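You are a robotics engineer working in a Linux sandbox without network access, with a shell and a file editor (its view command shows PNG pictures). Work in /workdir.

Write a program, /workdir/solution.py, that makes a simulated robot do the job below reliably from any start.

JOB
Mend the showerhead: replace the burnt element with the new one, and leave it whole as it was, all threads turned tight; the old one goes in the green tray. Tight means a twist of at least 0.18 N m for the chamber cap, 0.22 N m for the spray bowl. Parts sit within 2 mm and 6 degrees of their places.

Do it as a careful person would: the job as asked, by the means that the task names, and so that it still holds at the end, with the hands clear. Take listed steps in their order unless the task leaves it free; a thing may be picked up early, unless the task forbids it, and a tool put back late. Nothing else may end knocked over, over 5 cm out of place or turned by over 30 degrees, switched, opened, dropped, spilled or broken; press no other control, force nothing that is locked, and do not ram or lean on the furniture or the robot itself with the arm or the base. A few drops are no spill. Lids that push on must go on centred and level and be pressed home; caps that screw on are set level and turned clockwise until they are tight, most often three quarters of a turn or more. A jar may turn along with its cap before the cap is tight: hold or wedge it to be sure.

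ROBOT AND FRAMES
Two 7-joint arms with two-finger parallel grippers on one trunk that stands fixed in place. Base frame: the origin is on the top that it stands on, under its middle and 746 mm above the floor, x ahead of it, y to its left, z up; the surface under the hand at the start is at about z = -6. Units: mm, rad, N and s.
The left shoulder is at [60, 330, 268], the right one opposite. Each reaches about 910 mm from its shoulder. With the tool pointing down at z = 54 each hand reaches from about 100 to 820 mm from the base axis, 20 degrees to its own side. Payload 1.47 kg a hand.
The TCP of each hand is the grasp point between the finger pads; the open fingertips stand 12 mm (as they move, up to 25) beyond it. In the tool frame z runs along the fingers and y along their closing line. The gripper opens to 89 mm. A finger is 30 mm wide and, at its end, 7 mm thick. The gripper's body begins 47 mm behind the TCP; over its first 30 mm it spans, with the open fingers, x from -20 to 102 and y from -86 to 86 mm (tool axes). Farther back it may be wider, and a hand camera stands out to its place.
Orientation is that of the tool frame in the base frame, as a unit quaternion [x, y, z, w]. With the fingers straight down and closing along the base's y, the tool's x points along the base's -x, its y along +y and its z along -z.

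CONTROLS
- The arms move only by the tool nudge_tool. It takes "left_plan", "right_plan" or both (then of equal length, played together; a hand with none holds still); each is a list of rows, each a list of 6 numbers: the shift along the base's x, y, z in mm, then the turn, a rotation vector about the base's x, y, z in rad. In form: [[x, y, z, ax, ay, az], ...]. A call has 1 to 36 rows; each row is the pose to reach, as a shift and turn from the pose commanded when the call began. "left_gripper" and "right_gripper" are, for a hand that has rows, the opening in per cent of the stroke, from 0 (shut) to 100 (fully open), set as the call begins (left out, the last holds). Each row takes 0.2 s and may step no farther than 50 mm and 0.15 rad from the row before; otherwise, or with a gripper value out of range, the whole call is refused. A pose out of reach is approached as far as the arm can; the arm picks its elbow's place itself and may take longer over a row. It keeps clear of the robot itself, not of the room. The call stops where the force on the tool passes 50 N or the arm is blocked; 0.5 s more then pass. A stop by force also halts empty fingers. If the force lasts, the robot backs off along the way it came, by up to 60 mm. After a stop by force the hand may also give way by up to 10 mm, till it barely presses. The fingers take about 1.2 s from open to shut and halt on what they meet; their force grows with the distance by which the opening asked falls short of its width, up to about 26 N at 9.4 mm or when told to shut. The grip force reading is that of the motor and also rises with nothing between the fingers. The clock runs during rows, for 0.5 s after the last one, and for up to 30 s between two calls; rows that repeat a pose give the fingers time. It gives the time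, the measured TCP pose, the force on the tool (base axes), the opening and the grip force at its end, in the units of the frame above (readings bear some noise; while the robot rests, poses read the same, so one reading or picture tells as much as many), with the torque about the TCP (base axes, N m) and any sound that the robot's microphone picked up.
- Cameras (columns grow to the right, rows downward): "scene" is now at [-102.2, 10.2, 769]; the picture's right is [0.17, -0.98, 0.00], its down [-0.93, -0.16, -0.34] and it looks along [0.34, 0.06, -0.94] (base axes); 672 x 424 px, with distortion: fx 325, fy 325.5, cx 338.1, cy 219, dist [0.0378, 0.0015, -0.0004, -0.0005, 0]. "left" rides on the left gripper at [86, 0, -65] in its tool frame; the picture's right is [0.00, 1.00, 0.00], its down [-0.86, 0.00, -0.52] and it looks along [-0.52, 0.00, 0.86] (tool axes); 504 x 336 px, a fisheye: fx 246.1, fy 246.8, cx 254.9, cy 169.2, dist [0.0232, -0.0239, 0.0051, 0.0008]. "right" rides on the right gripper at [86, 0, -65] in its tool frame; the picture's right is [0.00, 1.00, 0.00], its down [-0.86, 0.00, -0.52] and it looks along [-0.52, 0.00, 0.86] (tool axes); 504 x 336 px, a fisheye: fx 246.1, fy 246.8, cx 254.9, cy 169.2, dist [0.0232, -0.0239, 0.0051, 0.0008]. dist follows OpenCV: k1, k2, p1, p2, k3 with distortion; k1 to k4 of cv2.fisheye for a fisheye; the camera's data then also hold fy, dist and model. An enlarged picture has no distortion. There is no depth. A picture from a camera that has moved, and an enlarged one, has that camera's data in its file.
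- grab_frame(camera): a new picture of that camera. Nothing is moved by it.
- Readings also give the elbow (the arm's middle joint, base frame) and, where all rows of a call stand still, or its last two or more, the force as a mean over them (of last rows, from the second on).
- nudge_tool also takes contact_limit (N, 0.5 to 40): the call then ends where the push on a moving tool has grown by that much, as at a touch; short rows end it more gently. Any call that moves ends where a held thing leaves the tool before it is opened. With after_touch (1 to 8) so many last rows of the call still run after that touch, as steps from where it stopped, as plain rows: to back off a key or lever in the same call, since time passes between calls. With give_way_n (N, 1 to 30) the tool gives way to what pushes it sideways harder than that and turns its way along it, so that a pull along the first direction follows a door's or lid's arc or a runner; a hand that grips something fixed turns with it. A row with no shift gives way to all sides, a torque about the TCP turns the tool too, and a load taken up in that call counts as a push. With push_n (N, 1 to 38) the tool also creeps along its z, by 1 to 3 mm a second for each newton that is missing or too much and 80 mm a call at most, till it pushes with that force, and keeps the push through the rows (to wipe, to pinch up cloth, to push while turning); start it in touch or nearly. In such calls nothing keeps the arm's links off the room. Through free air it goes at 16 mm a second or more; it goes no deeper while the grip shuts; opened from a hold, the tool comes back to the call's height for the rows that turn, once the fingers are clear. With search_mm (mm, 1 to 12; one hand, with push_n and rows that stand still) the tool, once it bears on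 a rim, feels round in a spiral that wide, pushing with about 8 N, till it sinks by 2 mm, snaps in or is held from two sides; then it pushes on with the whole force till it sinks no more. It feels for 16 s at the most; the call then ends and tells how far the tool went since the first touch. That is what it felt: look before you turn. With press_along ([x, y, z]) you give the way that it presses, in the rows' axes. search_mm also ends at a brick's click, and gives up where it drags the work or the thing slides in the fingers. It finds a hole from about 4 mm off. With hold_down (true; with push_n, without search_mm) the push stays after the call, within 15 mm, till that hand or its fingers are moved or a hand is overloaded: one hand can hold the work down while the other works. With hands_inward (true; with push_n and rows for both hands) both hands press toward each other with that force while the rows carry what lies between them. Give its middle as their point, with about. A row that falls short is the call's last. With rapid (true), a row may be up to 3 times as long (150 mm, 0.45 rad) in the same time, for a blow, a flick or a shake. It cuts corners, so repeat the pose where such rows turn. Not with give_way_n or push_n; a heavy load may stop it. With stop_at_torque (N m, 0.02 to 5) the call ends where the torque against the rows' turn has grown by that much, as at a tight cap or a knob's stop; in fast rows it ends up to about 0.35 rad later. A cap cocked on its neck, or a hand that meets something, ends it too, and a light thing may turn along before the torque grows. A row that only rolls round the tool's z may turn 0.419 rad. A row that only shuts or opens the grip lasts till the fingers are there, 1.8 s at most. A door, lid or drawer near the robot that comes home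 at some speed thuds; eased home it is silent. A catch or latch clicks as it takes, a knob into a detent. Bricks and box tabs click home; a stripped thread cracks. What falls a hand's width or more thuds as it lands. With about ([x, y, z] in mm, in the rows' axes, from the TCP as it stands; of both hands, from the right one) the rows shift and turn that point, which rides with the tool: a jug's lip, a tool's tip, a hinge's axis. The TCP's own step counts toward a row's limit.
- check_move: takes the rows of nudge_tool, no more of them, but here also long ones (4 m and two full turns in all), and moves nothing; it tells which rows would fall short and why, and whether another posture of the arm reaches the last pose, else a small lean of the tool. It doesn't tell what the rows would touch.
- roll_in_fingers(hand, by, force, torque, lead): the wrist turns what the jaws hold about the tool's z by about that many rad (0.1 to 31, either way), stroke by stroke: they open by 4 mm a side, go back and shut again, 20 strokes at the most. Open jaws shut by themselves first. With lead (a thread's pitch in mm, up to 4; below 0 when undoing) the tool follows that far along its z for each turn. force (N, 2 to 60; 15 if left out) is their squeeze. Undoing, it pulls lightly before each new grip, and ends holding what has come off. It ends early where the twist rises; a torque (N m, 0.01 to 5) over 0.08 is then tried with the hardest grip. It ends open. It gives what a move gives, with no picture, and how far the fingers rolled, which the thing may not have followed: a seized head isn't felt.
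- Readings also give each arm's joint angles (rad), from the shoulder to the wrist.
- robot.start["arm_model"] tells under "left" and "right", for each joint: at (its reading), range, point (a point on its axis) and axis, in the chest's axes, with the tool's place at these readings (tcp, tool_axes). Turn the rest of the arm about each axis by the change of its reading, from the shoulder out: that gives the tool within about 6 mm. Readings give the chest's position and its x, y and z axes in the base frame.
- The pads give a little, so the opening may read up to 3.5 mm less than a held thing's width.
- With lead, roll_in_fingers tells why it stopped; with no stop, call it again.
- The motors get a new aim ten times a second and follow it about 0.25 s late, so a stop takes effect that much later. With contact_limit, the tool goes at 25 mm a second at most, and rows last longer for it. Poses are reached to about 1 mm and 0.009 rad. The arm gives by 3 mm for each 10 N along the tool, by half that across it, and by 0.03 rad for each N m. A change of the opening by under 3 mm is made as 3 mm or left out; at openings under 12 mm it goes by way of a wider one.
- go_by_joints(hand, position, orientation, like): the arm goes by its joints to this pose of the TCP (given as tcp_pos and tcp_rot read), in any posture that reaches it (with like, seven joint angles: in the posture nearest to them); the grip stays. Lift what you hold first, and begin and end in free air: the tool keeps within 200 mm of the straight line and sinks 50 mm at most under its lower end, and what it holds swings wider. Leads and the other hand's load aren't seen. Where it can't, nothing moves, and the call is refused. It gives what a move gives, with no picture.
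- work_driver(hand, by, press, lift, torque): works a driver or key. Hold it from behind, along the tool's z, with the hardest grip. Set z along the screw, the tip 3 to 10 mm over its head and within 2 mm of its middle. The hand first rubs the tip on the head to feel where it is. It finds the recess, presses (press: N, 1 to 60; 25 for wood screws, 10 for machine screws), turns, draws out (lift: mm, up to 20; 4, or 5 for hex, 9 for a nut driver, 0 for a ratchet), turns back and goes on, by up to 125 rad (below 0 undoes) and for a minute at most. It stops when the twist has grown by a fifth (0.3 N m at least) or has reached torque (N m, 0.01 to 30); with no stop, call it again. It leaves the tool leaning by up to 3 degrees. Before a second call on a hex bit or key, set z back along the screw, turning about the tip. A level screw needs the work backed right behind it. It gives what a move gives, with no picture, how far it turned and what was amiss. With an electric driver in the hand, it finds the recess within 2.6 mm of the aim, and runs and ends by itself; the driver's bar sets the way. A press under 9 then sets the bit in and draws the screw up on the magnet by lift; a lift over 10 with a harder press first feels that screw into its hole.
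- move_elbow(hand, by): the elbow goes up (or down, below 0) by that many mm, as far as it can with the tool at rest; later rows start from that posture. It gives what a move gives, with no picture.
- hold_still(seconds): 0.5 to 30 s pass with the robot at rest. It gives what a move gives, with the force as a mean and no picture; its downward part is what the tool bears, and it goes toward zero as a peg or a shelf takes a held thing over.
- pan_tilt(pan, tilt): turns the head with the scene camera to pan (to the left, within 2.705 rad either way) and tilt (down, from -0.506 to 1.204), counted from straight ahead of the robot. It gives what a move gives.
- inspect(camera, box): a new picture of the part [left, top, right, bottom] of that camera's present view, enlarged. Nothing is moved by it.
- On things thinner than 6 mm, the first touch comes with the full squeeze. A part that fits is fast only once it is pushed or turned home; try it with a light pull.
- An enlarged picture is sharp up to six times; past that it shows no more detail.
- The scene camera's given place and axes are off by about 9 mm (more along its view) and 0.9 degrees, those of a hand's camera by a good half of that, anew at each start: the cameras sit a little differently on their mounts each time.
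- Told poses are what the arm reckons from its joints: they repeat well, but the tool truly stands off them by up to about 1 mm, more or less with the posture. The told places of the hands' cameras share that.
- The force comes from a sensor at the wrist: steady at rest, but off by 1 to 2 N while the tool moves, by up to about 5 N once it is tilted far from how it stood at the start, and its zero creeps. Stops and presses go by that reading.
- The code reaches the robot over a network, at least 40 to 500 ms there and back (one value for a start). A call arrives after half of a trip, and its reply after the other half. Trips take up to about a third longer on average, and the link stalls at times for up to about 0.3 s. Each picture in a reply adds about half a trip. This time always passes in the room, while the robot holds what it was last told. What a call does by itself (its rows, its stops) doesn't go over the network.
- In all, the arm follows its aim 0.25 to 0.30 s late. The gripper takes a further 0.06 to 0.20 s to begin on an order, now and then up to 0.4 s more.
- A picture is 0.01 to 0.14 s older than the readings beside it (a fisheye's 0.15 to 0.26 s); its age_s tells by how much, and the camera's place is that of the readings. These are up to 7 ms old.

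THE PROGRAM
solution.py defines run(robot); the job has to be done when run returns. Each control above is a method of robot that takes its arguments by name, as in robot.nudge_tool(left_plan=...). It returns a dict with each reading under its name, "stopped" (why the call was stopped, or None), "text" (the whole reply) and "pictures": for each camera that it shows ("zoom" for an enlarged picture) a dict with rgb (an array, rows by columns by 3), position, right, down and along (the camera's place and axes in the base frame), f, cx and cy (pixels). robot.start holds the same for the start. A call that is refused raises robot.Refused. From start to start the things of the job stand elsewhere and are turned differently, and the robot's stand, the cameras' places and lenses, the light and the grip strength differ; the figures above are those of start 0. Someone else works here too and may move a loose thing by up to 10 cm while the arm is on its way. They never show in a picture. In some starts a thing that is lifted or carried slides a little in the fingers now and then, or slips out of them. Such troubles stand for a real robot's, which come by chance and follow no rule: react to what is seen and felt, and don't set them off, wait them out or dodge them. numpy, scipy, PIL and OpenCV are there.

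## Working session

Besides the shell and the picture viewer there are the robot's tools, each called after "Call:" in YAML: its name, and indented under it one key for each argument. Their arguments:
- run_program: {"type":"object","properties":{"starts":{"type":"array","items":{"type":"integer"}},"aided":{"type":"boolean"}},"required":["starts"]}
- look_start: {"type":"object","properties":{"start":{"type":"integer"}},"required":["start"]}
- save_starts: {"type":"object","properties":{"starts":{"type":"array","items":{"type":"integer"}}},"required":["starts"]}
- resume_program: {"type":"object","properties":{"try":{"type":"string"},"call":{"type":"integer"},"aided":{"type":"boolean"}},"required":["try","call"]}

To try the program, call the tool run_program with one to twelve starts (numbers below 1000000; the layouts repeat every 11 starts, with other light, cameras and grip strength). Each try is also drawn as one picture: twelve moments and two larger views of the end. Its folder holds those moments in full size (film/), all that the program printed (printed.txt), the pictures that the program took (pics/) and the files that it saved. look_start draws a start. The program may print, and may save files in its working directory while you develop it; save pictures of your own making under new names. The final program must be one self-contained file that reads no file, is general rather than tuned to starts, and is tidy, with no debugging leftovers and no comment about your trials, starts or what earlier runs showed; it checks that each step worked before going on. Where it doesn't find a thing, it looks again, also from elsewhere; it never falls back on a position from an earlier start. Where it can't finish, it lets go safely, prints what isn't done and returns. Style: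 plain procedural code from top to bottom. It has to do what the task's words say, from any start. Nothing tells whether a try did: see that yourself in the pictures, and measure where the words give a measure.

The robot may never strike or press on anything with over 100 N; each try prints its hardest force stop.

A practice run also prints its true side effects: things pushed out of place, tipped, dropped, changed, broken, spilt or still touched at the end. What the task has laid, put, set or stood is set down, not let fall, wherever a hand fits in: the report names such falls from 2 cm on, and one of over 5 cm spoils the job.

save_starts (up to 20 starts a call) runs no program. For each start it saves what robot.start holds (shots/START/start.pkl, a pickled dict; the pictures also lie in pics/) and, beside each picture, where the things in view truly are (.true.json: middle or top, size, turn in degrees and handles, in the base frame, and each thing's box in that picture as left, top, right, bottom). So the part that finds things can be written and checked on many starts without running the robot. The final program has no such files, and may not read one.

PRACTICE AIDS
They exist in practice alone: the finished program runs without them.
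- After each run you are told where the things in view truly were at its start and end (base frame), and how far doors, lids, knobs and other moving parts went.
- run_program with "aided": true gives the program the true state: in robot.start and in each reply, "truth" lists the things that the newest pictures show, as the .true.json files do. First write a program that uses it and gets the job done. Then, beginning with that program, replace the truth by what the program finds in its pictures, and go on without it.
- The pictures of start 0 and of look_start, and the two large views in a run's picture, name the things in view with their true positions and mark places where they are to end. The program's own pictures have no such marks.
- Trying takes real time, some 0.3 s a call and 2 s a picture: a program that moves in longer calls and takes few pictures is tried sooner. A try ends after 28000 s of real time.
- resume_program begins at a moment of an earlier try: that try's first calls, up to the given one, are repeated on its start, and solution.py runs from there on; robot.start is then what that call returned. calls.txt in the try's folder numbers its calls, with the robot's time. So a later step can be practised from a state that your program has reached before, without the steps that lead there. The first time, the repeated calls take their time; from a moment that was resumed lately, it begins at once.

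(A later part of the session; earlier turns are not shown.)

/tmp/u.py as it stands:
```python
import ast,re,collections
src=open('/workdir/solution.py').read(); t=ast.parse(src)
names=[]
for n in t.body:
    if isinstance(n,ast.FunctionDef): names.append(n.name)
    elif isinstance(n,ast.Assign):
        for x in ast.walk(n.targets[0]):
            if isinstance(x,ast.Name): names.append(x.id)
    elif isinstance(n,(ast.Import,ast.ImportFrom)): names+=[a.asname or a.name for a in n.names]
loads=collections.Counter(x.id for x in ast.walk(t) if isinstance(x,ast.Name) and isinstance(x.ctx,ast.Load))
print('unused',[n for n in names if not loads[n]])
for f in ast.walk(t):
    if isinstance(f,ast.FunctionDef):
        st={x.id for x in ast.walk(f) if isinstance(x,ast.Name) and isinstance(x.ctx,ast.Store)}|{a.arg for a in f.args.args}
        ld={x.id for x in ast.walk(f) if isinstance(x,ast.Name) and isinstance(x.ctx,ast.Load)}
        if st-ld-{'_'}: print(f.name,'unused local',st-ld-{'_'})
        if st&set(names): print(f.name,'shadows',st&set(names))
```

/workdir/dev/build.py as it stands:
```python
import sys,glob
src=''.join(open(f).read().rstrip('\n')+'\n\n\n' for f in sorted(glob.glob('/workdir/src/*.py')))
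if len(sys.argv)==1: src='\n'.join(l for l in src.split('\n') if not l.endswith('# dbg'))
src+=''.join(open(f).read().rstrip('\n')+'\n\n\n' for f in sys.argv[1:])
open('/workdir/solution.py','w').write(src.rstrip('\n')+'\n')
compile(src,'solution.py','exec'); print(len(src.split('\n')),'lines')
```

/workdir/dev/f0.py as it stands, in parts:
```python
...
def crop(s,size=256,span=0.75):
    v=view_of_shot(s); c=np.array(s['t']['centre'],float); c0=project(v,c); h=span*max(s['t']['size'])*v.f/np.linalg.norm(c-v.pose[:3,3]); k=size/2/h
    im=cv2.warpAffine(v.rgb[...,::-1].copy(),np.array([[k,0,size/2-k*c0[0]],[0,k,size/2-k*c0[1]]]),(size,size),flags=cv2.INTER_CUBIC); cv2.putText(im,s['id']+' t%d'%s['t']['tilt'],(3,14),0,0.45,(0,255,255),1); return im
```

Call:
run_program:
  starts: [138,147,148,149,150,151,152,153,154,155,156,157]
  aided: true

```text
start 138: the program ran to its end; ended at 955 s after 519 calls; force stops 0; side effects: none; picture: runs/047_start138/film.png
truly, at the start (base frame, mm): showerhead body middle [176.0, 152.0, 30.0], turned -60.0 degrees; new element middle [178.0, 2.0, 30.0], turned 89.0 degrees; spray bowl middle [195.0, 118.0, 88.0], turned -60.0 degrees; green tray top [50.0, -175.0, 3.0], turned -119.0 degrees; showerhead leaflet middle [443.0, -52.0, 131.0], turned -92.0 degrees; small wooden block middle [236.0, -142.0, 6.0], turned -93.0 degrees
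truly, at the end (base frame, mm): showerhead body middle [175.0, 151.0, 30.0], turned -60.0 degrees; spray bowl middle [194.0, 118.0, 88.0], turned -61.0 degrees; burnt element middle [49.0, -176.0, 17.0], turned -74.0 degrees; green tray top [49.0, -174.0, 3.0], turned -119.0 degrees
The showerhead is mended.
END new [ 0  0 58]t0 bowl[ 0  0 89]t0 old t 95 (32, 22, 286) (155, 305) cpu 65

start 147: the program ran to its end; ended at 1172 s after 570 calls; force stops 0; side effects: none; picture: runs/047_start147/film.png
truly, at the start (base frame, mm): showerhead body middle [223.0, 275.0, 22.0], turned -137.0 degrees; new element middle [370.0, -56.0, 22.0], turned -91.0 degrees; spray bowl middle [194.0, 249.0, 81.0], turned -137.0 degrees; green tray top [139.0, -124.0, -5.0], turned -92.0 degrees; showerhead leaflet middle [484.0, 226.0, 124.0], turned -95.0 degrees; small wooden block middle [246.0, 11.0, -2.0], turned -96.0 degrees; tray middle [139.0, -124.0, 5.0], turned -92.0 degrees
truly, at the end (base frame, mm): showerhead body middle [223.0, 274.0, 22.0], turned -139.0 degrees; new element middle [194.0, 249.0, 49.0], turned -139.0 degrees; spray bowl middle [194.0, 249.0, 81.0], turned -138.0 degrees; burnt element middle [138.0, -123.0, 10.0], turned -95.0 degrees; green tray top [139.0, -124.0, -5.0], turned -92.0 degrees
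The showerhead is mended.
END new [ 0  0 58]t0 bowl[ 0  0 90]t0 old t 95 (24, 21, 219) (159, 368) cpu 85

start 148: the program ran to its end; ended at 829 s after 413 calls; force stops 0; side effects: none; picture: runs/047_start148/film.png
truly, at the start (base frame, mm): showerhead body middle [172.0, 202.0, 23.0], turned -88.0 degrees; new element middle [44.0, 118.0, 23.0], turned -129.0 degrees; spray bowl middle [174.0, 164.0, 82.0], turned -88.0 degrees; green tray top [86.0, -144.0, -4.0], turned -62.0 degrees; showerhead leaflet middle [424.0, 138.0, 125.0], turned -78.0 degrees; small wooden block middle [205.0, -11.0, -1.0], turned -96.0 degrees
truly, at the end (base frame, mm): showerhead body middle [171.0, 202.0, 23.0], turned -89.0 degrees; new element middle [172.0, 164.0, 50.0], turned -89.0 degrees; spray bowl middle [172.0, 164.0, 82.0], turned -89.0 degrees; burnt element middle [93.0, -143.0, 11.0], turned -41.0 degrees; green tray top [86.0, -145.0, -4.0], turned -62.0 degrees
The showerhead is mended.
END new [ 0  0 58]t0 bowl[ 0  0 90]t0 old t 95 (31, 21, 334) (165, 52) cpu 46

start 149: the program ran to its end; ended at 1188 s after 617 calls; force stops 0; side effects: none; picture: runs/047_start149/film.png
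truly, at the start (base frame, mm): showerhead body middle [176.0, 152.0, 23.0], turned -60.0 degrees; new element middle [178.0, 2.0, 23.0], turned 89.0 degrees; spray bowl middle [195.0, 118.0, 82.0], turned -60.0 degrees; green tray top [50.0, -175.0, -4.0], turned -119.0 degrees; showerhead leaflet middle [443.0, -52.0, 125.0], turned -92.0 degrees; small wooden block middle [236.0, -142.0, -1.0], turned -93.0 degrees
truly, at the end (base frame, mm): showerhead body middle [175.0, 152.0, 23.0], turned -60.0 degrees; spray bowl middle [195.0, 119.0, 82.0], turned -59.0 degrees; burnt element middle [46.0, -172.0, 10.0], turned -74.0 degrees; green tray top [49.0, -174.0, -4.0], turned -119.0 degrees
SLID bowl [ 0.14 -0.2   4.2 ] 0 325.5
MOVED disc [43. 88.] 842.4
The bowl slipped out of the right hand.
SLIP at [270. -16.  14.] now [269.0, -19.0, 37.0] tilt 0 949.0
The showerhead is mended.
END new [ 1  1 58]t0 bowl[ 1  0 90]t0 old t 95 (13, 25, 458) (149, 263) cpu 106

start 150: the program ran to its end; ended at 1052 s after 547 calls; force stops 0; side effects: none; picture: runs/047_start150/film.png
truly, at the start (base frame, mm): showerhead body middle [165.0, 142.0, 23.0], turned -52.0 degrees; new element middle [104.0, -15.0, 23.0], turned 155.0 degrees; spray bowl middle [189.0, 111.0, 81.0], turned -52.0 degrees; green tray top [74.0, -152.0, -4.0], turned -104.0 degrees; showerhead leaflet middle [388.0, 127.0, 124.0], turned -88.0 degrees; small wooden block middle [213.0, -25.0, -1.0], turned -89.0 degrees
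truly, at the end (base frame, mm): showerhead body middle [165.0, 142.0, 23.0], turned -52.0 degrees; spray bowl middle [189.0, 112.0, 81.0], turned -51.0 degrees; burnt element middle [70.0, -150.0, 10.0], turned 96.0 degrees; green tray top [73.0, -148.0, -4.0], turned -106.0 degrees
MOVED new element [ 69. -56.] 557.9
SLID cap [1.36 0.97 3.82] 1 762.8
The showerhead is mended.
END new [ 0  0 58]t0 bowl[ 0  0 89]t0 old t 95 (27, 27, 524) (151, 257) cpu 140

start 151: the program ran to its end; ended at 830 s after 483 calls; force stops 0; side effects: none; picture: runs/047_start151/film.png
truly, at the start (base frame, mm): showerhead body middle [104.0, 179.0, 28.0], turned -88.0 degrees; new element middle [193.0, 37.0, 28.0], turned 49.0 degrees; spray bowl middle [106.0, 140.0, 86.0], turned -88.0 degrees; green tray top [85.0, -127.0, 1.0], turned -86.0 degrees; showerhead leaflet middle [385.0, 37.0, 129.0], turned -85.0 degrees; small wooden block middle [213.0, -81.0, 4.0], turned -84.0 degrees
truly, at the end (base frame, mm): showerhead body middle [116.0, 175.0, 28.0], turned -97.0 degrees; new element middle [111.0, 137.0, 55.0], turned 83.0 degrees; spray bowl middle [111.0, 137.0, 86.0], turned -103.0 degrees; burnt element middle [85.0, -127.0, 15.0], turned 93.0 degrees; green tray top [85.0, -129.0, 1.0], turned -86.0 degrees
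The showerhead is mended.
END new [ 0  0 58]t0 bowl[ 0  0 89]t0 old t 95 (24, 21, 142) (116, 275) cpu 68

start 152: the program ran to its end; ended at 1014 s after 504 calls; force stops 0; side effects: none; picture: runs/047_start152/film.png
truly, at the start (base frame, mm): showerhead body middle [122.0, -173.0, 28.0], turned -91.0 degrees; new element middle [229.0, -469.0, 28.0], turned 48.0 degrees; spray bowl middle [121.0, -211.0, 87.0], turned -91.0 degrees; showerhead leaflet middle [433.0, -107.0, 130.0], turned -78.0 degrees; small wooden block middle [209.0, -362.0, 4.0], turned -94.0 degrees
truly, at the end (base frame, mm): showerhead body middle [127.0, -165.0, 28.0], turned -93.0 degrees; new element middle [125.0, -203.0, 55.0], turned 87.0 degrees; spray bowl middle [125.0, -203.0, 87.0], turned -89.0 degrees; burnt element middle [94.0, -534.0, 15.0], turned 69.0 degrees; green tray top [92.0, -526.0, 1.0], turned -88.0 degrees; small wooden block middle [209.0, -362.0, 4.0], turned -94.0 degrees
The showerhead is mended.
END new [ 0  0 58]t0 bowl[ 0  0 90]t0 old t 95 (23, 21, 247) (108, 323) cpu 68

start 153: the program ran to its end; ended at 947 s after 615 calls; force stops 0; side effects: none; picture: runs/047_start153/film.png
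truly, at the start (base frame, mm): showerhead body middle [147.0, -132.0, 22.0], turned 90.0 degrees; new element middle [140.0, 18.0, 22.0], turned 32.0 degrees; spray bowl middle [147.0, -93.0, 80.0], turned 90.0 degrees; green tray top [193.0, 136.0, -5.0], turned 55.0 degrees; tray middle [193.0, 136.0, 5.0], turned 55.0 degrees
truly, at the end (base frame, mm): showerhead body middle [146.0, -132.0, 22.0], turned 89.0 degrees; new element middle [147.0, -94.0, 49.0], turned 90.0 degrees; spray bowl middle [147.0, -94.0, 80.0], turned 89.0 degrees; burnt element middle [196.0, 138.0, 9.0], turned -58.0 degrees; green tray top [193.0, 136.0, -5.0], turned 55.0 degrees
MOVED disc [ 73. -62.] 722.3
The showerhead is mended.
END new [ 0  0 58]t0 bowl[ 0  0 89]t0 old t 95 (34, 21, 541) (79, 270) cpu 96

start 154: the program ran to its end; ended at 695 s after 412 calls; force stops 0; side effects: none; picture: runs/047_start154/film.png
truly, at the start (base frame, mm): showerhead body middle [184.0, 90.0, 24.0], turned -102.0 degrees; new element middle [287.0, 79.0, 24.0], turned -155.0 degrees; spray bowl middle [176.0, 53.0, 82.0], turned -102.0 degrees; green tray top [107.0, -146.0, -3.0], turned -124.0 degrees; showerhead leaflet middle [458.0, 41.0, 125.0], turned -102.0 degrees; small wooden block middle [236.0, -103.0, 0.0], turned -97.0 degrees; tray middle [107.0, -146.0, 7.0], turned -124.0 degrees
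truly, at the end (base frame, mm): showerhead body middle [183.0, 89.0, 24.0], turned -102.0 degrees; new element middle [175.0, 52.0, 51.0], turned -102.0 degrees; spray bowl middle [175.0, 52.0, 82.0], turned -103.0 degrees; burnt element middle [103.0, -148.0, 11.0], turned -99.0 degrees; green tray top [107.0, -146.0, -3.0], turned -124.0 degrees
SLID cap [ 1.03 -0.1  15.65] 1 464.4
The showerhead is mended.
END new [ 0  1 58]t0 bowl[ 0  1 89]t0 old t 95 (28, 21, 136) (201, 54) cpu 48

start 155: the program ran to its end; ended at 787 s after 464 calls; force stops 0; side effects: none; picture: runs/047_start155/film.png
truly, at the start (base frame, mm): showerhead body middle [159.0, 169.0, 27.0], turned -87.0 degrees; new element middle [149.0, -9.0, 27.0], turned -130.0 degrees; spray bowl middle [162.0, 130.0, 85.0], turned -87.0 degrees; green tray top [42.0, -146.0, 0.0], turned -136.0 degrees; showerhead leaflet middle [465.0, 109.0, 128.0], turned -105.0 degrees; small wooden block middle [224.0, -88.0, 3.0], turned -97.0 degrees
truly, at the end (base frame, mm): showerhead body middle [160.0, 167.0, 27.0], turned -86.0 degrees; spray bowl middle [162.0, 129.0, 86.0], turned -86.0 degrees; burnt element middle [41.0, -145.0, 14.0], turned -68.0 degrees; green tray top [42.0, -146.0, 0.0], turned -136.0 degrees
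The showerhead is mended.
END new [-2  0 58]t0 bowl[-1  0 90]t0 old t 95 (33, 21, 391) (166, 52) cpu 54

start 156: the program ran to its end; ended at 844 s after 489 calls; force stops 0; side effects: none; picture: runs/047_start156/film.png
truly, at the start (base frame, mm): showerhead body middle [137.0, 131.0, 23.0], turned -102.0 degrees; new element middle [341.0, -84.0, 23.0], turned 23.0 degrees; spray bowl middle [129.0, 94.0, 81.0], turned -102.0 degrees; green tray top [60.0, -163.0, -4.0], turned -120.0 degrees; showerhead leaflet middle [439.0, 200.0, 124.0], turned -97.0 degrees; small wooden block middle [233.0, -58.0, -1.0], turned -92.0 degrees
truly, at the end (base frame, mm): showerhead body middle [136.0, 131.0, 23.0], turned -102.0 degrees; new element middle [129.0, 94.0, 50.0], turned 78.0 degrees; spray bowl middle [128.0, 94.0, 81.0], turned -102.0 degrees; burnt element middle [58.0, -162.0, 10.0], turned -54.0 degrees; green tray top [59.0, -163.0, -4.0], turned -120.0 degrees
The showerhead is mended.
END new [ 1  1 58]t0 bowl[ 0  1 89]t0 old t 95 (37, 24, 332) (168, 52) cpu 61

start 157: the program ran to its end; ended at 913 s after 456 calls; force stops 0; side effects: none; picture: runs/047_start157/film.png
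truly, at the start (base frame, mm): showerhead body middle [125.0, 134.0, 27.0], turned -89.0 degrees; new element middle [141.0, -9.0, 27.0], turned -161.0 degrees; spray bowl middle [126.0, 96.0, 85.0], turned -89.0 degrees; green tray top [9.0, -147.0, 0.0], turned -94.0 degrees; showerhead leaflet middle [460.0, 124.0, 128.0], turned -100.0 degrees; small wooden block middle [204.0, -76.0, 3.0], turned -96.0 degrees
truly, at the end (base frame, mm): showerhead body middle [124.0, 134.0, 27.0], turned -89.0 degrees; new element middle [125.0, 95.0, 54.0], turned -89.0 degrees; spray bowl middle [125.0, 95.0, 85.0], turned -90.0 degrees; burnt element middle [5.0, -145.0, 14.0], turned 106.0 degrees; green tray top [6.0, -142.0, 0.0], turned -96.0 degrees
The showerhead is mended.
END new [ 0 -1 58]t0 bowl[ 0 -1 89]t0 old t 95 (27, 21, 364) (102, 241) cpu 56
```

```bash
cd /workdir && for s in 151 152; do grep -v "settle\|best fit" runs/047_start$s/log.txt | grep -B4 -A26 "touch bowl" | grep -v "> nudge" | cut -c1-130 | head -22; grep "SEEN body" runs/047_start$s/log.txt | cut -c1-100; echo; done
```

```text
399  683.2 SEEN bowl [ 0.37  0.52 -1.32] err [-0.18  0.07 -3.66] 0.1 tilt 0
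409  699.2 swing right True [135.57 123.71 230.1   -2.25  -0.  ]
411  699.2 HELD bowl [ 0.05 -0.22  0.5 ] 0.23 true [ 0.16 -0.17 -2.14] 0
416  710.3 touch bowl 5.6 [-0.2 -0.2  0.3]
418  714.5 do up 0.46 [-0.3 -0.5  2.8] 0.06 [135.3 123.9 147.9]
424  730.4 do up 3.6 [-0.2 -0.7  3.1] 0.05 [135.3 124.1 145.4]
433  754.0 do up 6.75 [-0.2 -0.5  3.1] 0.04 [135.1 123.6 143.9]
439  768.3 do up 9.11 [ 0.1 -1.   1. ] -0.2 [135.2 123.6 142. ]
440  769.5 do up 9.15 [-0.3  0.  -0.1] 0.16 [134.8 123.8 142. ]
441  770.7 do up 9.2 [-0.8  0.1  0.3] 0.27 [134.7 123.9 141.9]
442  771.9 do up 9.25 [-0.7 -0.1  0.3] 0.3 [134.6 124.  141.9]
443  773.1 do up 9.3 [-0.5 -0.1  0.1] 0.17 [134.7 124.2 141.9]
444  774.4 do up 9.34 [-1.8 -0.5  0.2] 0.23 [134.8 124.3 141.9]
445  775.6 do up 9.39 [-0.9 -0.3  0.1] 0.27 [134.7 124.3 141.8]
446  776.8 tight 9.39 0.4 [-3.  -0.7  0.8]
446  776.8 seated bowl 0.24 [-3.  -0.7  0.8]
449  779.8 SEAT bowl [-0.23 -0.27 -0.48] 0.15
462  805.0 travel left 29 [134.8  124.3  201.9    0.36  -0.  ] True
465  808.6 swing left False [134.8  124.3  201.9    0.36  -0.  ]
467  808.6 SEEN bowl [ 0.63 -1.22  0.08] err [ 0.06 -0.75 -2.02] 0.4 tilt 0
475  820.5 shifted 12 [1.9 0.  0.6] -0.02
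478  823.5 SEEN bowl [-0.31 -0.32  0.13] err [ 0.05  0.05 -2.21] 1.0 tilt 0
 42   77.2 SEEN body [0. 0. 0.] err [ 0.19  0.38 -2.93] 0.1 tilt 0
263  453.3 SEEN body [ 0.87 -0.99  0.75] err [ 0.14 -0.25 -1.59] 0.2 tilt 0
301  516.5 SEEN body [ 0.25 -0.19  1.08] err [ 0.39 -0.44 -1.26] 0.2 tilt 0
310  533.0 SEEN body [-0.37 -0.02  0.81] err [ 0.02 -0.46 -1.53] 0.2 tilt 0
327  555.8 SEEN body [-0.2  -0.47  0.65] err [-0.18 -0.93 -1.69] 0.2 tilt 0
365  640.9 SEEN body [0.21 0.   0.68] err [ 0.03 -0.93 -1.66] 0.3 tilt 0
388  665.1 SEEN body [ 0.29 -0.39  0.71] err [ 0.32 -1.32 -1.63] 0.3 tilt 0
394  678.0 SEEN body [0.26 0.89 1.35] err [ 0.57 -0.43 -1.  ] 0.3 tilt 0

427  854.9 SEEN bowl [-0.36  0.19 -0.23] err [-0.17 -0.66 -1.45] -0.2 tilt 0
438  875.9 travel right 24 [ 152.53 -151.47  231.1    -1.2    -0.  ] True
439  875.9 HELD bowl [0.18 0.15 0.28] 0.59 true [ 1.01  0.31 -1.53] 0
442  886.5 touch bowl 5.92 [0.1 1.1 0.8]
444  894.2 do up 1.49 [-1.3  2.3  0.8] 0.04 [ 152.4 -151.7  148.2]
452  917.3 do up 4.63 [-0.7 -0.4  3.9] 0.06 [ 151.8 -151.4  145.7]
458  934.6 do up 7.77 [-1.5 -0.7  3.5] 0.07 [ 151.7 -151.5  143.5]
464  949.0 do up 9.02 [ 0.8 -0.1  1.2] -0.11 [ 152.4 -151.2  142.7]
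465  950.5 do up 9.06 [-0.7  0.3  1. ] 0.15 [ 152.3 -151.1  142.7]
466  951.9 do up 9.11 [-1.   0.1  0.8] 0.2 [ 152.2 -151.   142.6]
467  953.4 do up 9.16 [-1.2  0.3  0.7] 0.23 [ 151.9 -151.   142.6]
468  954.8 do up 9.21 [-1.1  0.   0.9] 0.29 [ 151.7 -151.   142.7]
469  956.3 do up 9.25 [-1.5  1.1  0.5] 0.29 [ 151.7 -151.2  142.7]
470  957.7 tight 9.25 0.36 [-2.5 -0.1  1.4]
470  957.7 seated bowl -0.18 [-2.5 -0.1  1.4]
473  961.1 SEAT bowl [-1.2   0.04 -0.04] 0.08
483  982.8 travel right 21 [ 151.6  -150.9   202.6    -1.09   -0.  ] True
487  988.6 swing right False [ 151.6  -150.9   202.6    -1.09   -0.  ]
489  988.6 SEEN bowl [ 0.39 -0.19  0.33] err [-0.22 -0.09 -1.07] 0.2 tilt 0
496 1002.3 shifted 8 [0.4 0.3 0.7] 0.0
499 1005.8 SEEN bowl [-0.08 -0.19  0.  ] err [-0.4  -0.37 -1.22] 0.1 tilt 0
504 1013.2 body [127.0, -165.0, 28.0] -93.0 0 [-3.0, 59.0]
 77  145.2 SEEN body [0. 0. 0.] err [-0.24 -0.11 -1.58] -0.5 tilt 0
305  600.1 SEEN body [-1.53  0.09  1.17] err [-0.76  0.42 -0.05] -0.7 tilt 0
340  674.9 SEEN body [-0.37  0.34  1.2 ] err [-1.13 -0.24 -0.02] -0.8 tilt 0
347  691.5 SEEN body [-0.63  0.1   1.2 ] err [-0.76 -0.14 -0.03] -0.8 tilt 0
366  719.9 SEEN body [ 0.33 -1.18  1.17] err [-0.43 -1.32 -0.05] -0.6 tilt 0
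399  807.9 SEEN body [-0.63 -0.77  1.16] err [-0.39 -1.1  -0.06] 0.3 tilt 0
415  831.9 SEEN body [-0.15  0.36  1.12] err [-0.55 -0.74 -0.1 ] 0.4 tilt 0
422  847.8 SEEN body [0.1  0.22 1.13] err [-0.44 -0.52 -0.09] 0.4 tilt 0
```

Call:
run_program:
  starts: [158,159,160,161,162,163,164,165,166,167,168,169]
  aided: true

```text
start 158: the program ran to its end; ended at 911 s after 528 calls; force stops 0; side effects: none; picture: runs/048_start158/film.png
truly, at the start (base frame, mm): showerhead body middle [223.0, 275.0, 30.0], turned -137.0 degrees; new element middle [370.0, -56.0, 30.0], turned -91.0 degrees; spray bowl middle [194.0, 249.0, 89.0], turned -137.0 degrees; green tray top [139.0, -124.0, 3.0], turned -92.0 degrees; showerhead leaflet middle [484.0, 226.0, 132.0], turned -95.0 degrees; small wooden block middle [246.0, 11.0, 6.0], turned -96.0 degrees
truly, at the end (base frame, mm): showerhead body middle [222.0, 276.0, 30.0], turned -139.0 degrees; new element middle [193.0, 251.0, 57.0], turned -139.0 degrees; spray bowl middle [193.0, 251.0, 89.0], turned -136.0 degrees; burnt element middle [143.0, -126.0, 17.0], turned 131.0 degrees; green tray top [140.0, -125.0, 3.0], turned -92.0 degrees
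The showerhead is mended.
END new [ 0  0 58]t0 bowl[ 0  0 90]t0 old t 95 (22, 21, 413) (158, 332) cpu 76

start 159: the program ran to its end; ended at 762 s after 413 calls; force stops 0; side effects: none; picture: runs/048_start159/film.png
truly, at the start (base frame, mm): showerhead body middle [172.0, 202.0, 25.0], turned -88.0 degrees; new element middle [44.0, 118.0, 25.0], turned -129.0 degrees; spray bowl middle [173.0, 164.0, 83.0], turned -88.0 degrees; green tray top [86.0, -144.0, -2.0], turned -62.0 degrees; showerhead leaflet middle [424.0, 138.0, 126.0], turned -78.0 degrees; small wooden block middle [205.0, -11.0, 1.0], turned -96.0 degrees
truly, at the end (base frame, mm): showerhead body middle [174.0, 203.0, 25.0], turned -89.0 degrees; new element middle [175.0, 165.0, 52.0], turned -89.0 degrees; spray bowl middle [175.0, 164.0, 83.0], turned -90.0 degrees; burnt element middle [93.0, -141.0, 12.0], turned -43.0 degrees; green tray top [91.0, -147.0, -2.0], turned -64.0 degrees
The showerhead is mended.
END new [ 0  0 58]t0 bowl[ 0 -1 89]t0 old t 95 (22, 21, 169) (168, 51) cpu 46

start 160: the program ran to its end; ended at 766 s after 447 calls; force stops 0; side effects: none; picture: runs/048_start160/film.png
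truly, at the start (base frame, mm): showerhead body middle [176.0, 152.0, 26.0], turned -60.0 degrees; new element middle [178.0, 2.0, 26.0], turned 89.0 degrees; spray bowl middle [195.0, 118.0, 85.0], turned -60.0 degrees; green tray top [50.0, -175.0, -1.0], turned -119.0 degrees; showerhead leaflet middle [443.0, -52.0, 128.0], turned -92.0 degrees; small wooden block middle [236.0, -142.0, 2.0], turned -93.0 degrees
truly, at the end (base frame, mm): showerhead body middle [175.0, 152.0, 26.0], turned -62.0 degrees; spray bowl middle [194.0, 118.0, 85.0], turned -60.0 degrees; burnt element middle [45.0, -175.0, 14.0], turned -75.0 degrees; green tray top [49.0, -174.0, -1.0], turned -119.0 degrees
The showerhead is mended.
END new [ 1  0 58]t0 bowl[ 1  0 90]t0 old t 95 (27, 21, 300) (154, 256) cpu 52

start 161: the program ran to its end; ended at 785 s after 456 calls; force stops 0; side effects: none; picture: runs/048_start161/film.png
truly, at the start (base frame, mm): showerhead body middle [165.0, 142.0, 25.0], turned -52.0 degrees; new element middle [104.0, -15.0, 25.0], turned 155.0 degrees; spray bowl middle [189.0, 111.0, 83.0], turned -52.0 degrees; green tray top [74.0, -152.0, -2.0], turned -104.0 degrees; showerhead leaflet middle [388.0, 127.0, 126.0], turned -88.0 degrees; small wooden block middle [213.0, -25.0, 1.0], turned -89.0 degrees
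truly, at the end (base frame, mm): showerhead body middle [165.0, 143.0, 25.0], turned -53.0 degrees; new element middle [188.0, 112.0, 52.0], turned 127.0 degrees; spray bowl middle [188.0, 112.0, 83.0], turned -49.0 degrees; burnt element middle [71.0, -144.0, 12.0], turned 96.0 degrees; green tray top [73.0, -146.0, -2.0], turned -106.0 degrees
SLID bowl [ 0.77 -0.51  6.5 ] 0 275.9
The showerhead is mended.
END new [ 0  0 58]t0 bowl[ 0  0 89]t0 old t 95 (24, 27, 108) (136, 261) cpu 58

start 162: the program ran to its end; ended at 877 s after 490 calls; force stops 0; side effects: none; picture: runs/048_start162/film.png
truly, at the start (base frame, mm): showerhead body middle [104.0, 179.0, 27.0], turned -88.0 degrees; new element middle [193.0, 37.0, 27.0], turned 49.0 degrees; spray bowl middle [106.0, 140.0, 86.0], turned -88.0 degrees; green tray top [85.0, -127.0, 0.0], turned -86.0 degrees; showerhead leaflet middle [385.0, 37.0, 129.0], turned -85.0 degrees; small wooden block middle [213.0, -81.0, 3.0], turned -84.0 degrees
truly, at the end (base frame, mm): showerhead body middle [118.0, 180.0, 27.0], turned -98.0 degrees; new element middle [113.0, 142.0, 54.0], turned 83.0 degrees; spray bowl middle [112.0, 142.0, 86.0], turned -101.0 degrees; burnt element middle [83.0, -126.0, 15.0], turned 93.0 degrees; green tray top [85.0, -129.0, 0.0], turned -86.0 degrees
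The showerhead is mended.
END new [ 0  0 58]t0 bowl[-1  0 90]t0 old t 95 (22, 22, 264) (113, 284) cpu 69

start 163: the program ran to its end; ended at 1129 s after 602 calls; force stops 0; side effects: none; picture: runs/048_start163/film.png
truly, at the start (base frame, mm): showerhead body middle [122.0, -173.0, 24.0], turned -91.0 degrees; new element middle [229.0, -469.0, 24.0], turned 48.0 degrees; spray bowl middle [121.0, -211.0, 82.0], turned -91.0 degrees; showerhead leaflet middle [433.0, -107.0, 125.0], turned -78.0 degrees; small wooden block middle [209.0, -362.0, 0.0], turned -94.0 degrees
truly, at the end (base frame, mm): showerhead body middle [131.0, -168.0, 24.0], turned -93.0 degrees; new element middle [129.0, -206.0, 51.0], turned 87.0 degrees; spray bowl middle [128.0, -206.0, 82.0], turned -92.0 degrees; burnt element middle [96.0, -531.0, 11.0], turned 74.0 degrees; green tray top [92.0, -527.0, -3.0], turned -87.0 degrees; small wooden block middle [209.0, -362.0, 0.0], turned -94.0 degrees
The showerhead is mended.
END new [ 0  0 58]t0 bowl[-1  0 89]t0 old t 95 (21, 22, 376) (196, 123) cpu 68

start 164: the program ran to its end; ended at 821 s after 492 calls; force stops 0; side effects: none; picture: runs/048_start164/film.png
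truly, at the start (base frame, mm): showerhead body middle [147.0, -132.0, 24.0], turned 90.0 degrees; new element middle [140.0, 18.0, 24.0], turned 32.0 degrees; spray bowl middle [147.0, -93.0, 83.0], turned 90.0 degrees; green tray top [193.0, 136.0, -3.0], turned 55.0 degrees; tray middle [193.0, 136.0, 7.0], turned 55.0 degrees
truly, at the end (base frame, mm): showerhead body middle [149.0, -131.0, 24.0], turned 90.0 degrees; new element middle [149.0, -93.0, 51.0], turned 90.0 degrees; spray bowl middle [149.0, -93.0, 83.0], turned 91.0 degrees; burnt element middle [197.0, 137.0, 12.0], turned -57.0 degrees; green tray top [193.0, 136.0, -3.0], turned 55.0 degrees
SLID bowl [0.65 0.31 6.85] 0 692.5
The showerhead is mended.
END new [ 0  0 58]t0 bowl[ 0  0 90]t0 old t 95 (32, 21, 184) (78, 270) cpu 87

start 165: the program ran to its end; ended at 715 s after 387 calls; force stops 0; side effects: none; picture: runs/048_start165/film.png
truly, at the start (base frame, mm): showerhead body middle [184.0, 90.0, 27.0], turned -102.0 degrees; new element middle [287.0, 79.0, 27.0], turned -155.0 degrees; spray bowl middle [176.0, 53.0, 86.0], turned -102.0 degrees; green tray top [107.0, -146.0, 0.0], turned -124.0 degrees; showerhead leaflet middle [458.0, 41.0, 129.0], turned -102.0 degrees; small wooden block middle [236.0, -103.0, 3.0], turned -97.0 degrees
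truly, at the end (base frame, mm): showerhead body middle [184.0, 89.0, 27.0], turned -102.0 degrees; new element middle [176.0, 52.0, 54.0], turned -101.0 degrees; spray bowl middle [176.0, 51.0, 86.0], turned -103.0 degrees; burnt element middle [108.0, -146.0, 15.0], turned -102.0 degrees; green tray top [107.0, -142.0, 0.0], turned -125.0 degrees
The showerhead is mended.
END new [ 0  1 58]t0 bowl[ 0  0 90]t0 old t 95 (27, 21, 338) (179, 221) cpu 49

start 166: the program ran to its end; ended at 811 s after 464 calls; force stops 0; side effects: none; picture: runs/048_start166/film.png
truly, at the start (base frame, mm): showerhead body middle [159.0, 169.0, 22.0], turned -86.0 degrees; new element middle [149.0, -9.0, 22.0], turned -130.0 degrees; spray bowl middle [162.0, 130.0, 80.0], turned -86.0 degrees; green tray top [42.0, -146.0, -5.0], turned -136.0 degrees; showerhead leaflet middle [465.0, 109.0, 123.0], turned -105.0 degrees; small wooden block middle [224.0, -88.0, -2.0], turned -97.0 degrees
truly, at the end (base frame, mm): showerhead body middle [159.0, 169.0, 22.0], turned -87.0 degrees; spray bowl middle [161.0, 130.0, 80.0], turned -87.0 degrees; burnt element middle [42.0, -147.0, 9.0], turned -69.0 degrees; green tray top [42.0, -146.0, -5.0], turned -136.0 degrees
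The showerhead is mended.
END new [ 0  0 58]t0 bowl[ 0 -1 89]t0 old t 95 (26, 21, 167) (91, 266) cpu 53

start 167: the program ran to its end; ended at 950 s after 522 calls; force stops 0; side effects: none; picture: runs/048_start167/film.png
truly, at the start (base frame, mm): showerhead body middle [137.0, 131.0, 22.0], turned -102.0 degrees; new element middle [341.0, -84.0, 22.0], turned 23.0 degrees; spray bowl middle [129.0, 94.0, 80.0], turned -102.0 degrees; green tray top [60.0, -163.0, -5.0], turned -120.0 degrees; showerhead leaflet middle [439.0, 200.0, 123.0], turned -97.0 degrees; small wooden block middle [233.0, -58.0, -2.0], turned -92.0 degrees
truly, at the end (base frame, mm): showerhead body middle [136.0, 133.0, 22.0], turned -103.0 degrees; new element middle [128.0, 96.0, 49.0], turned 78.0 degrees; spray bowl middle [127.0, 95.0, 80.0], turned -101.0 degrees; burnt element middle [58.0, -162.0, 9.0], turned -53.0 degrees; green tray top [60.0, -163.0, -5.0], turned -120.0 degrees
SLID cap [ 1.16 -0.23  3.44] 0 618.3
The showerhead is mended.
END new [ 1  1 58]t0 bowl[ 0  0 89]t0 old t 95 (36, 22, 335) (166, 54) cpu 60

start 168: the program ran to its end; ended at 787 s after 447 calls; force stops 0; side effects: none; picture: runs/048_start168/film.png
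truly, at the start (base frame, mm): showerhead body middle [125.0, 134.0, 27.0], turned -89.0 degrees; new element middle [141.0, -9.0, 27.0], turned -161.0 degrees; spray bowl middle [126.0, 96.0, 86.0], turned -89.0 degrees; green tray top [9.0, -147.0, 0.0], turned -94.0 degrees; showerhead leaflet middle [460.0, 124.0, 129.0], turned -100.0 degrees; small wooden block middle [204.0, -76.0, 3.0], turned -96.0 degrees
truly, at the end (base frame, mm): showerhead body middle [123.0, 134.0, 27.0], turned -90.0 degrees; spray bowl middle [123.0, 95.0, 86.0], turned -90.0 degrees; burnt element middle [2.0, -145.0, 14.0], turned 108.0 degrees; green tray top [6.0, -142.0, 0.0], turned -95.0 degrees
The showerhead is mended.
END new [ 1  0 58]t0 bowl[ 0  0 90]t0 old t 95 (29, 21, 167) (112, 256) cpu 56

start 169: the program ran to its end; ended at 1000 s after 557 calls; force stops 0; side effects: none; picture: runs/048_start169/film.png
truly, at the start (base frame, mm): showerhead body middle [223.0, 275.0, 22.0], turned -137.0 degrees; new element middle [370.0, -56.0, 22.0], turned -91.0 degrees; spray bowl middle [194.0, 249.0, 81.0], turned -137.0 degrees; green tray top [139.0, -124.0, -5.0], turned -92.0 degrees; showerhead leaflet middle [484.0, 226.0, 124.0], turned -95.0 degrees; small wooden block middle [246.0, 11.0, -2.0], turned -96.0 degrees
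truly, at the end (base frame, mm): showerhead body middle [222.0, 275.0, 22.0], turned -138.0 degrees; new element middle [193.0, 250.0, 49.0], turned -138.0 degrees; spray bowl middle [193.0, 249.0, 81.0], turned -136.0 degrees; burnt element middle [139.0, -124.0, 10.0], turned -92.0 degrees; green tray top [139.0, -124.0, -5.0], turned -92.0 degrees
MOVED bowl [-31. -57.] 840.8
The showerhead is mended.
END new [ 0  1 58]t0 bowl[ 0  0 90]t0 old t 95 (49, 21, 365) (165, 342) cpu 86
```

```bash
cd /workdir && python3 dev/build.py && python3 /tmp/u.py; awk 'length>120' solution.py | wc -l; grep -n "dbg\|truth\|open(\|DBG\| log(\|log_\|pickle" solution.py; grep -n "#" solution.py | cut -c1-150; grep -n "print(" solution.py | cut -c1-140; grep -n -i "start [0-9]\|trial\|earlier run\|tuned" solution.py; sed -n 1,24p solution.py; cp solution.py dev/cand_049.py
```

```text
2166 lines
unused ['run']
0
23:# ---------------------------------------------------------------- geometry
97:# ---------------------------------------------------------------- shapes
127:# A thing's own frame lies under its middle as it stands. Its x runs along the body's pipe, the
128:# bowl's rib, the element's tab and the tray's length, and toward the back of the leaflet.
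146:# For each part: the height of its seat on the body, how far it must rise to come well clear of the rest,
147:# the height of the TCP that grips it, how far it can slide in that grip, the width gripped, its weight,
148:# and whether it is round.
177:# The heights at which a fallen part may stand on something; the tilts and heights in which it may lean on something.
202:# ---------------------------------------------------------------- model of the arms
221:# Balls (x, y, z, radius) that cover each link of the right arm, from the shoulder to the tool.
305:# A station is a pose of the tool with its closing line level: x, y, z, roll and pitch. Roll turns it
306:# about the vertical, from where the camera is farthest from the shoulder, pitch about the closing line.
336:# ---------------------------------------------------------------- planning
365:    # By swinging its elbow aside the arm gets a little nearer to its foot than in one plane.
788:# ---------------------------------------------------------------- moving
945:    # With the upper arm twisted, or over a long roll, rows would swing the elbow far aside: then go by the joints.
969:# ---------------------------------------------------------------- fitting edges to pictures
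971:# An edge is a table of rows: a point, the direction of the edge there, and a radius. The radius is
972:# zero for a sharp edge; else the row stands for the outline, on one side, of a cylinder round the point.
1033:# The least match that is convincing for a thing as it stands and, for a part, as it lies.
1197:# ---------------------------------------------------------------- looking for things
1642:# ---------------------------------------------------------------- picking and placing
1858:# ---------------------------------------------------------------- threads and seats
1994:# ---------------------------------------------------------------- the showerhead as a whole
2067:# ---------------------------------------------------------------- the job
892:        print(f'The {w.load[hand].name} slipped out of the {hand} hand.')
2158:        print(f'Stopped: {trouble}.')
2162:            print(f'The hands are not clear: {trouble}.')
2163:    print('Not done: ' + ', '.join(step[0] for step in steps) + '.' if steps else 'The showerhead is mended.')
1144:            trials = [pivot @ from_step(play * (x + step)) @ on_pivot for step in np.eye(7, 6) / 100]
1145:            *varied, miss = [((project(view, apply(trial, points)) - found) * normals).sum(1) for trial in trials]
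"""Replace the burnt element of an electric showerhead.

One hand holds the body by its pipe. The other takes off the spray bowl, the baffle disc and
the chamber cap, lays the burnt element in the tray, plugs in the new one and puts the parts
back. Things are found by fitting the edges of simple shapes to the pictures. A part that has
slipped or been moved is looked for anew; one that lies is righted by passing it from hand to hand.

Units are mm, rad and N. A pose is a 4 x 4 matrix in the base frame. The record w, made in run,
holds all that is known of the robot and the things.
"""
from heapq import heappop, heappush
from itertools import islice, product
from types import SimpleNamespace

import cv2
import numpy as np
from scipy.optimize import least_squares
from scipy.spatial import ConvexHull
from scipy.spatial.distance import cdist
from scipy.spatial.transform import Rotation


# ---------------------------------------------------------------- geometry
```

Call:
run_program:
  starts: [170,171,172,173,174,175,176,177,178,179,180,181]

```text
start 170: the program ran to its end; ended at 710 s after 411 calls; force stops 0; side effects: none; picture: runs/049_start170/film.png
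truly, at the start (base frame, mm): showerhead body middle [172.0, 202.0, 22.0], turned -88.0 degrees; new element middle [44.0, 118.0, 22.0], turned -129.0 degrees; spray bowl middle [174.0, 164.0, 81.0], turned -88.0 degrees; green tray top [86.0, -144.0, -5.0], turned -62.0 degrees; showerhead leaflet middle [424.0, 138.0, 124.0], turned -78.0 degrees; small wooden block middle [205.0, -11.0, -2.0], turned -96.0 degrees
truly, at the end (base frame, mm): showerhead body middle [171.0, 201.0, 22.0], turned -88.0 degrees; new element middle [172.0, 163.0, 49.0], turned -89.0 degrees; spray bowl middle [173.0, 162.0, 81.0], turned -87.0 degrees; burnt element middle [83.0, -149.0, 9.0], turned -78.0 degrees; green tray top [86.0, -150.0, -5.0], turned -60.0 degrees
The showerhead is mended.

start 171: the program ran to its end; ended at 917 s after 437 calls; force stops 0; side effects: none; picture: runs/049_start171/film.png
truly, at the start (base frame, mm): showerhead body middle [176.0, 152.0, 22.0], turned -60.0 degrees; new element middle [178.0, 2.0, 22.0], turned 89.0 degrees; spray bowl middle [195.0, 118.0, 80.0], turned -60.0 degrees; green tray top [50.0, -175.0, -5.0], turned -119.0 degrees; showerhead leaflet middle [443.0, -52.0, 123.0], turned -92.0 degrees; small wooden block middle [236.0, -142.0, -2.0], turned -93.0 degrees
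truly, at the end (base frame, mm): showerhead body middle [175.0, 151.0, 22.0], turned -60.0 degrees; spray bowl middle [194.0, 118.0, 80.0], turned -60.0 degrees; burnt element middle [46.0, -173.0, 9.0], turned -74.0 degrees; green tray top [48.0, -173.0, -5.0], turned -120.0 degrees
The showerhead is mended.

start 172: the program ran to its end; ended at 982 s after 463 calls; force stops 0; side effects: none; picture: runs/049_start172/film.png
truly, at the start (base frame, mm): showerhead body middle [165.0, 142.0, 21.0], turned -52.0 degrees; new element middle [104.0, -15.0, 21.0], turned 155.0 degrees; spray bowl middle [189.0, 111.0, 80.0], turned -52.0 degrees; green tray top [74.0, -152.0, -6.0], turned -104.0 degrees; showerhead leaflet middle [388.0, 128.0, 123.0], turned -88.0 degrees; small wooden block middle [213.0, -25.0, -3.0], turned -88.0 degrees
truly, at the end (base frame, mm): showerhead body middle [165.0, 143.0, 21.0], turned -53.0 degrees; new element middle [188.0, 113.0, 48.0], turned 127.0 degrees; spray bowl middle [188.0, 112.0, 80.0], turned -50.0 degrees; burnt element middle [71.0, -149.0, 9.0], turned 93.0 degrees; green tray top [73.0, -147.0, -6.0], turned -106.0 degrees
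The showerhead is mended.

start 173: the program ran to its end; ended at 861 s after 484 calls; force stops 0; side effects: none; picture: runs/049_start173/film.png
truly, at the start (base frame, mm): showerhead body middle [104.0, 179.0, 24.0], turned -88.0 degrees; new element middle [193.0, 37.0, 24.0], turned 49.0 degrees; spray bowl middle [106.0, 140.0, 83.0], turned -88.0 degrees; green tray top [85.0, -127.0, -3.0], turned -86.0 degrees; showerhead leaflet middle [385.0, 37.0, 126.0], turned -85.0 degrees; small wooden block middle [213.0, -81.0, 0.0], turned -84.0 degrees
truly, at the end (base frame, mm): showerhead body middle [120.0, 174.0, 24.0], turned -101.0 degrees; new element middle [113.0, 136.0, 51.0], turned 79.0 degrees; spray bowl middle [113.0, 136.0, 83.0], turned -100.0 degrees; burnt element middle [81.0, -130.0, 12.0], turned 93.0 degrees; green tray top [85.0, -129.0, -3.0], turned -86.0 degrees
The showerhead is mended.

start 174: the program ran to its end; ended at 1023 s after 550 calls; force stops 0; side effects: none; picture: runs/049_start174/film.png
truly, at the start (base frame, mm): showerhead body middle [122.0, -173.0, 22.0], turned -91.0 degrees; new element middle [229.0, -469.0, 22.0], turned 48.0 degrees; spray bowl middle [121.0, -211.0, 81.0], turned -91.0 degrees; showerhead leaflet middle [433.0, -107.0, 124.0], turned -78.0 degrees; small wooden block middle [209.0, -362.0, -2.0], turned -94.0 degrees
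truly, at the end (base frame, mm): showerhead body middle [129.0, -168.0, 22.0], turned -92.0 degrees; new element middle [128.0, -206.0, 49.0], turned 88.0 degrees; spray bowl middle [127.0, -206.0, 81.0], turned -90.0 degrees; burnt element middle [94.0, -527.0, 10.0], turned 68.0 degrees; green tray top [91.0, -528.0, -5.0], turned -88.0 degrees; small wooden block middle [209.0, -362.0, -2.0], turned -94.0 degrees
The showerhead is mended.

start 175: the program ran to its end; ended at 818 s after 473 calls; force stops 0; side effects: none; picture: runs/049_start175/film.png
truly, at the start (base frame, mm): showerhead body middle [147.0, -132.0, 26.0], turned 90.0 degrees; new element middle [140.0, 18.0, 26.0], turned 32.0 degrees; spray bowl middle [147.0, -93.0, 85.0], turned 90.0 degrees; green tray top [193.0, 136.0, -1.0], turned 55.0 degrees; tray middle [193.0, 136.0, 9.0], turned 55.0 degrees
truly, at the end (base frame, mm): showerhead body middle [147.0, -132.0, 26.0], turned 89.0 degrees; spray bowl middle [148.0, -94.0, 85.0], turned 92.0 degrees; burnt element middle [197.0, 136.0, 14.0], turned -58.0 degrees; green tray top [193.0, 136.0, -1.0], turned 55.0 degrees
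The showerhead is mended.

start 176: the program ran to its end; ended at 751 s after 417 calls; force stops 0; side effects: none; picture: runs/049_start176/film.png
truly, at the start (base frame, mm): showerhead body middle [184.0, 90.0, 21.0], turned -102.0 degrees; new element middle [287.0, 79.0, 21.0], turned -155.0 degrees; spray bowl middle [176.0, 53.0, 80.0], turned -102.0 degrees; green tray top [107.0, -146.0, -6.0], turned -124.0 degrees; showerhead leaflet middle [458.0, 41.0, 123.0], turned -102.0 degrees; small wooden block middle [236.0, -103.0, -3.0], turned -97.0 degrees; tray middle [107.0, -146.0, 4.0], turned -124.0 degrees
truly, at the end (base frame, mm): showerhead body middle [184.0, 90.0, 21.0], turned -101.0 degrees; new element middle [177.0, 52.0, 48.0], turned -101.0 degrees; spray bowl middle [176.0, 52.0, 80.0], turned -99.0 degrees; burnt element middle [103.0, -142.0, 8.0], turned 76.0 degrees; green tray top [107.0, -140.0, -6.0], turned -126.0 degrees
The showerhead is mended.

start 177: the program ran to its end; ended at 831 s after 472 calls; force stops 0; side effects: none; picture: runs/049_start177/film.png
truly, at the start (base frame, mm): showerhead body middle [159.0, 169.0, 22.0], turned -87.0 degrees; new element middle [149.0, -9.0, 22.0], turned -130.0 degrees; spray bowl middle [162.0, 130.0, 81.0], turned -87.0 degrees; green tray top [42.0, -146.0, -5.0], turned -136.0 degrees; showerhead leaflet middle [465.0, 109.0, 124.0], turned -105.0 degrees; small wooden block middle [224.0, -88.0, -2.0], turned -97.0 degrees
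truly, at the end (base frame, mm): showerhead body middle [159.0, 169.0, 22.0], turned -87.0 degrees; spray bowl middle [161.0, 130.0, 81.0], turned -92.0 degrees; burnt element middle [37.0, -146.0, 10.0], turned -69.0 degrees; green tray top [42.0, -146.0, -5.0], turned -136.0 degrees
The showerhead is mended.

start 178: the program ran to its end; ended at 1037 s after 497 calls; force stops 0; side effects: none; picture: runs/049_start178/film.png
truly, at the start (base frame, mm): showerhead body middle [137.0, 131.0, 21.0], turned -102.0 degrees; new element middle [341.0, -84.0, 21.0], turned 23.0 degrees; spray bowl middle [129.0, 94.0, 80.0], turned -102.0 degrees; green tray top [60.0, -163.0, -6.0], turned -120.0 degrees; showerhead leaflet middle [439.0, 200.0, 123.0], turned -97.0 degrees; small wooden block middle [233.0, -58.0, -3.0], turned -92.0 degrees
truly, at the end (base frame, mm): showerhead body middle [136.0, 131.0, 21.0], turned -102.0 degrees; new element middle [129.0, 93.0, 48.0], turned 78.0 degrees; spray bowl middle [128.0, 93.0, 80.0], turned -102.0 degrees; burnt element middle [59.0, -160.0, 9.0], turned -53.0 degrees; green tray top [60.0, -163.0, -6.0], turned -120.0 degrees
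The showerhead is mended.

start 179: the program ran to its end; ended at 758 s after 434 calls; force stops 0; side effects: none; picture: runs/049_start179/film.png
truly, at the start (base frame, mm): showerhead body middle [125.0, 134.0, 23.0], turned -89.0 degrees; new element middle [141.0, -9.0, 23.0], turned -161.0 degrees; spray bowl middle [126.0, 96.0, 82.0], turned -89.0 degrees; green tray top [8.0, -147.0, -4.0], turned -94.0 degrees; showerhead leaflet middle [460.0, 124.0, 125.0], turned -100.0 degrees; small wooden block middle [204.0, -76.0, -1.0], turned -96.0 degrees
truly, at the end (base frame, mm): showerhead body middle [124.0, 134.0, 23.0], turned -89.0 degrees; spray bowl middle [124.0, 96.0, 82.0], turned -87.0 degrees; burnt element middle [3.0, -145.0, 11.0], turned 104.0 degrees; green tray top [6.0, -142.0, -4.0], turned -95.0 degrees
The showerhead is mended.

start 180: the program ran to its end; ended at 888 s after 536 calls; force stops 0; side effects: none; picture: runs/049_start180/film.png
truly, at the start (base frame, mm): showerhead body middle [223.0, 275.0, 29.0], turned -137.0 degrees; new element middle [370.0, -56.0, 29.0], turned -91.0 degrees; spray bowl middle [194.0, 249.0, 88.0], turned -137.0 degrees; green tray top [139.0, -124.0, 2.0], turned -92.0 degrees; showerhead leaflet middle [484.0, 226.0, 131.0], turned -95.0 degrees; small wooden block middle [246.0, 11.0, 5.0], turned -96.0 degrees
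truly, at the end (base frame, mm): showerhead body middle [221.0, 276.0, 29.0], turned -139.0 degrees; new element middle [192.0, 250.0, 56.0], turned -139.0 degrees; spray bowl middle [192.0, 250.0, 88.0], turned -134.0 degrees; burnt element middle [137.0, -122.0, 17.0], turned 133.0 degrees; green tray top [139.0, -125.0, 2.0], turned -92.0 degrees
The showerhead is mended.

start 181: the program ran to its end; ended at 776 s after 401 calls; force stops 0; side effects: none; picture: runs/049_start181/film.png
truly, at the start (base frame, mm): showerhead body middle [172.0, 202.0, 22.0], turned -88.0 degrees; new element middle [44.0, 118.0, 22.0], turned -129.0 degrees; spray bowl middle [174.0, 164.0, 81.0], turned -88.0 degrees; green tray top [86.0, -144.0, -5.0], turned -62.0 degrees; showerhead leaflet middle [424.0, 138.0, 124.0], turned -78.0 degrees; small wooden block middle [205.0, -11.0, -2.0], turned -96.0 degrees
truly, at the end (base frame, mm): showerhead body middle [171.0, 203.0, 22.0], turned -88.0 degrees; spray bowl middle [172.0, 164.0, 81.0], turned -88.0 degrees; burnt element middle [92.0, -135.0, 10.0], turned -56.0 degrees; green tray top [87.0, -148.0, -5.0], turned -61.0 degrees
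The showerhead is mended.
```

```bash
cd /workdir && cat > /tmp/a.py <<'E'
import glob
from PIL import Image, ImageDraw
S=Image.new('RGB',(1600,840))
for i,s in enumerate(range(170,182)):
    f=sorted(glob.glob(f'runs/049_start{s}/film/*.png'))[-1]
    im=Image.open(f).convert('RGB'); W,H=im.size
    im=im.crop((int(W*.2),int(H*.15),int(W*.95),int(H*.98))).resize((400,280),Image.LANCZOS)
    ImageDraw.Draw(im).text((4,4),str(s),fill='yellow'); S.paste(im,(400*(i%4),280*(i//4)))
S.save('/tmp/ends.png')
E
python3 /tmp/a.py; cat runs/049_*/printed.txt | sort | uniq -c; cmp solution.py dev/cand_049.py && cp solution.py dev/good_049.py
```

```text
     12 The showerhead is mended.
```

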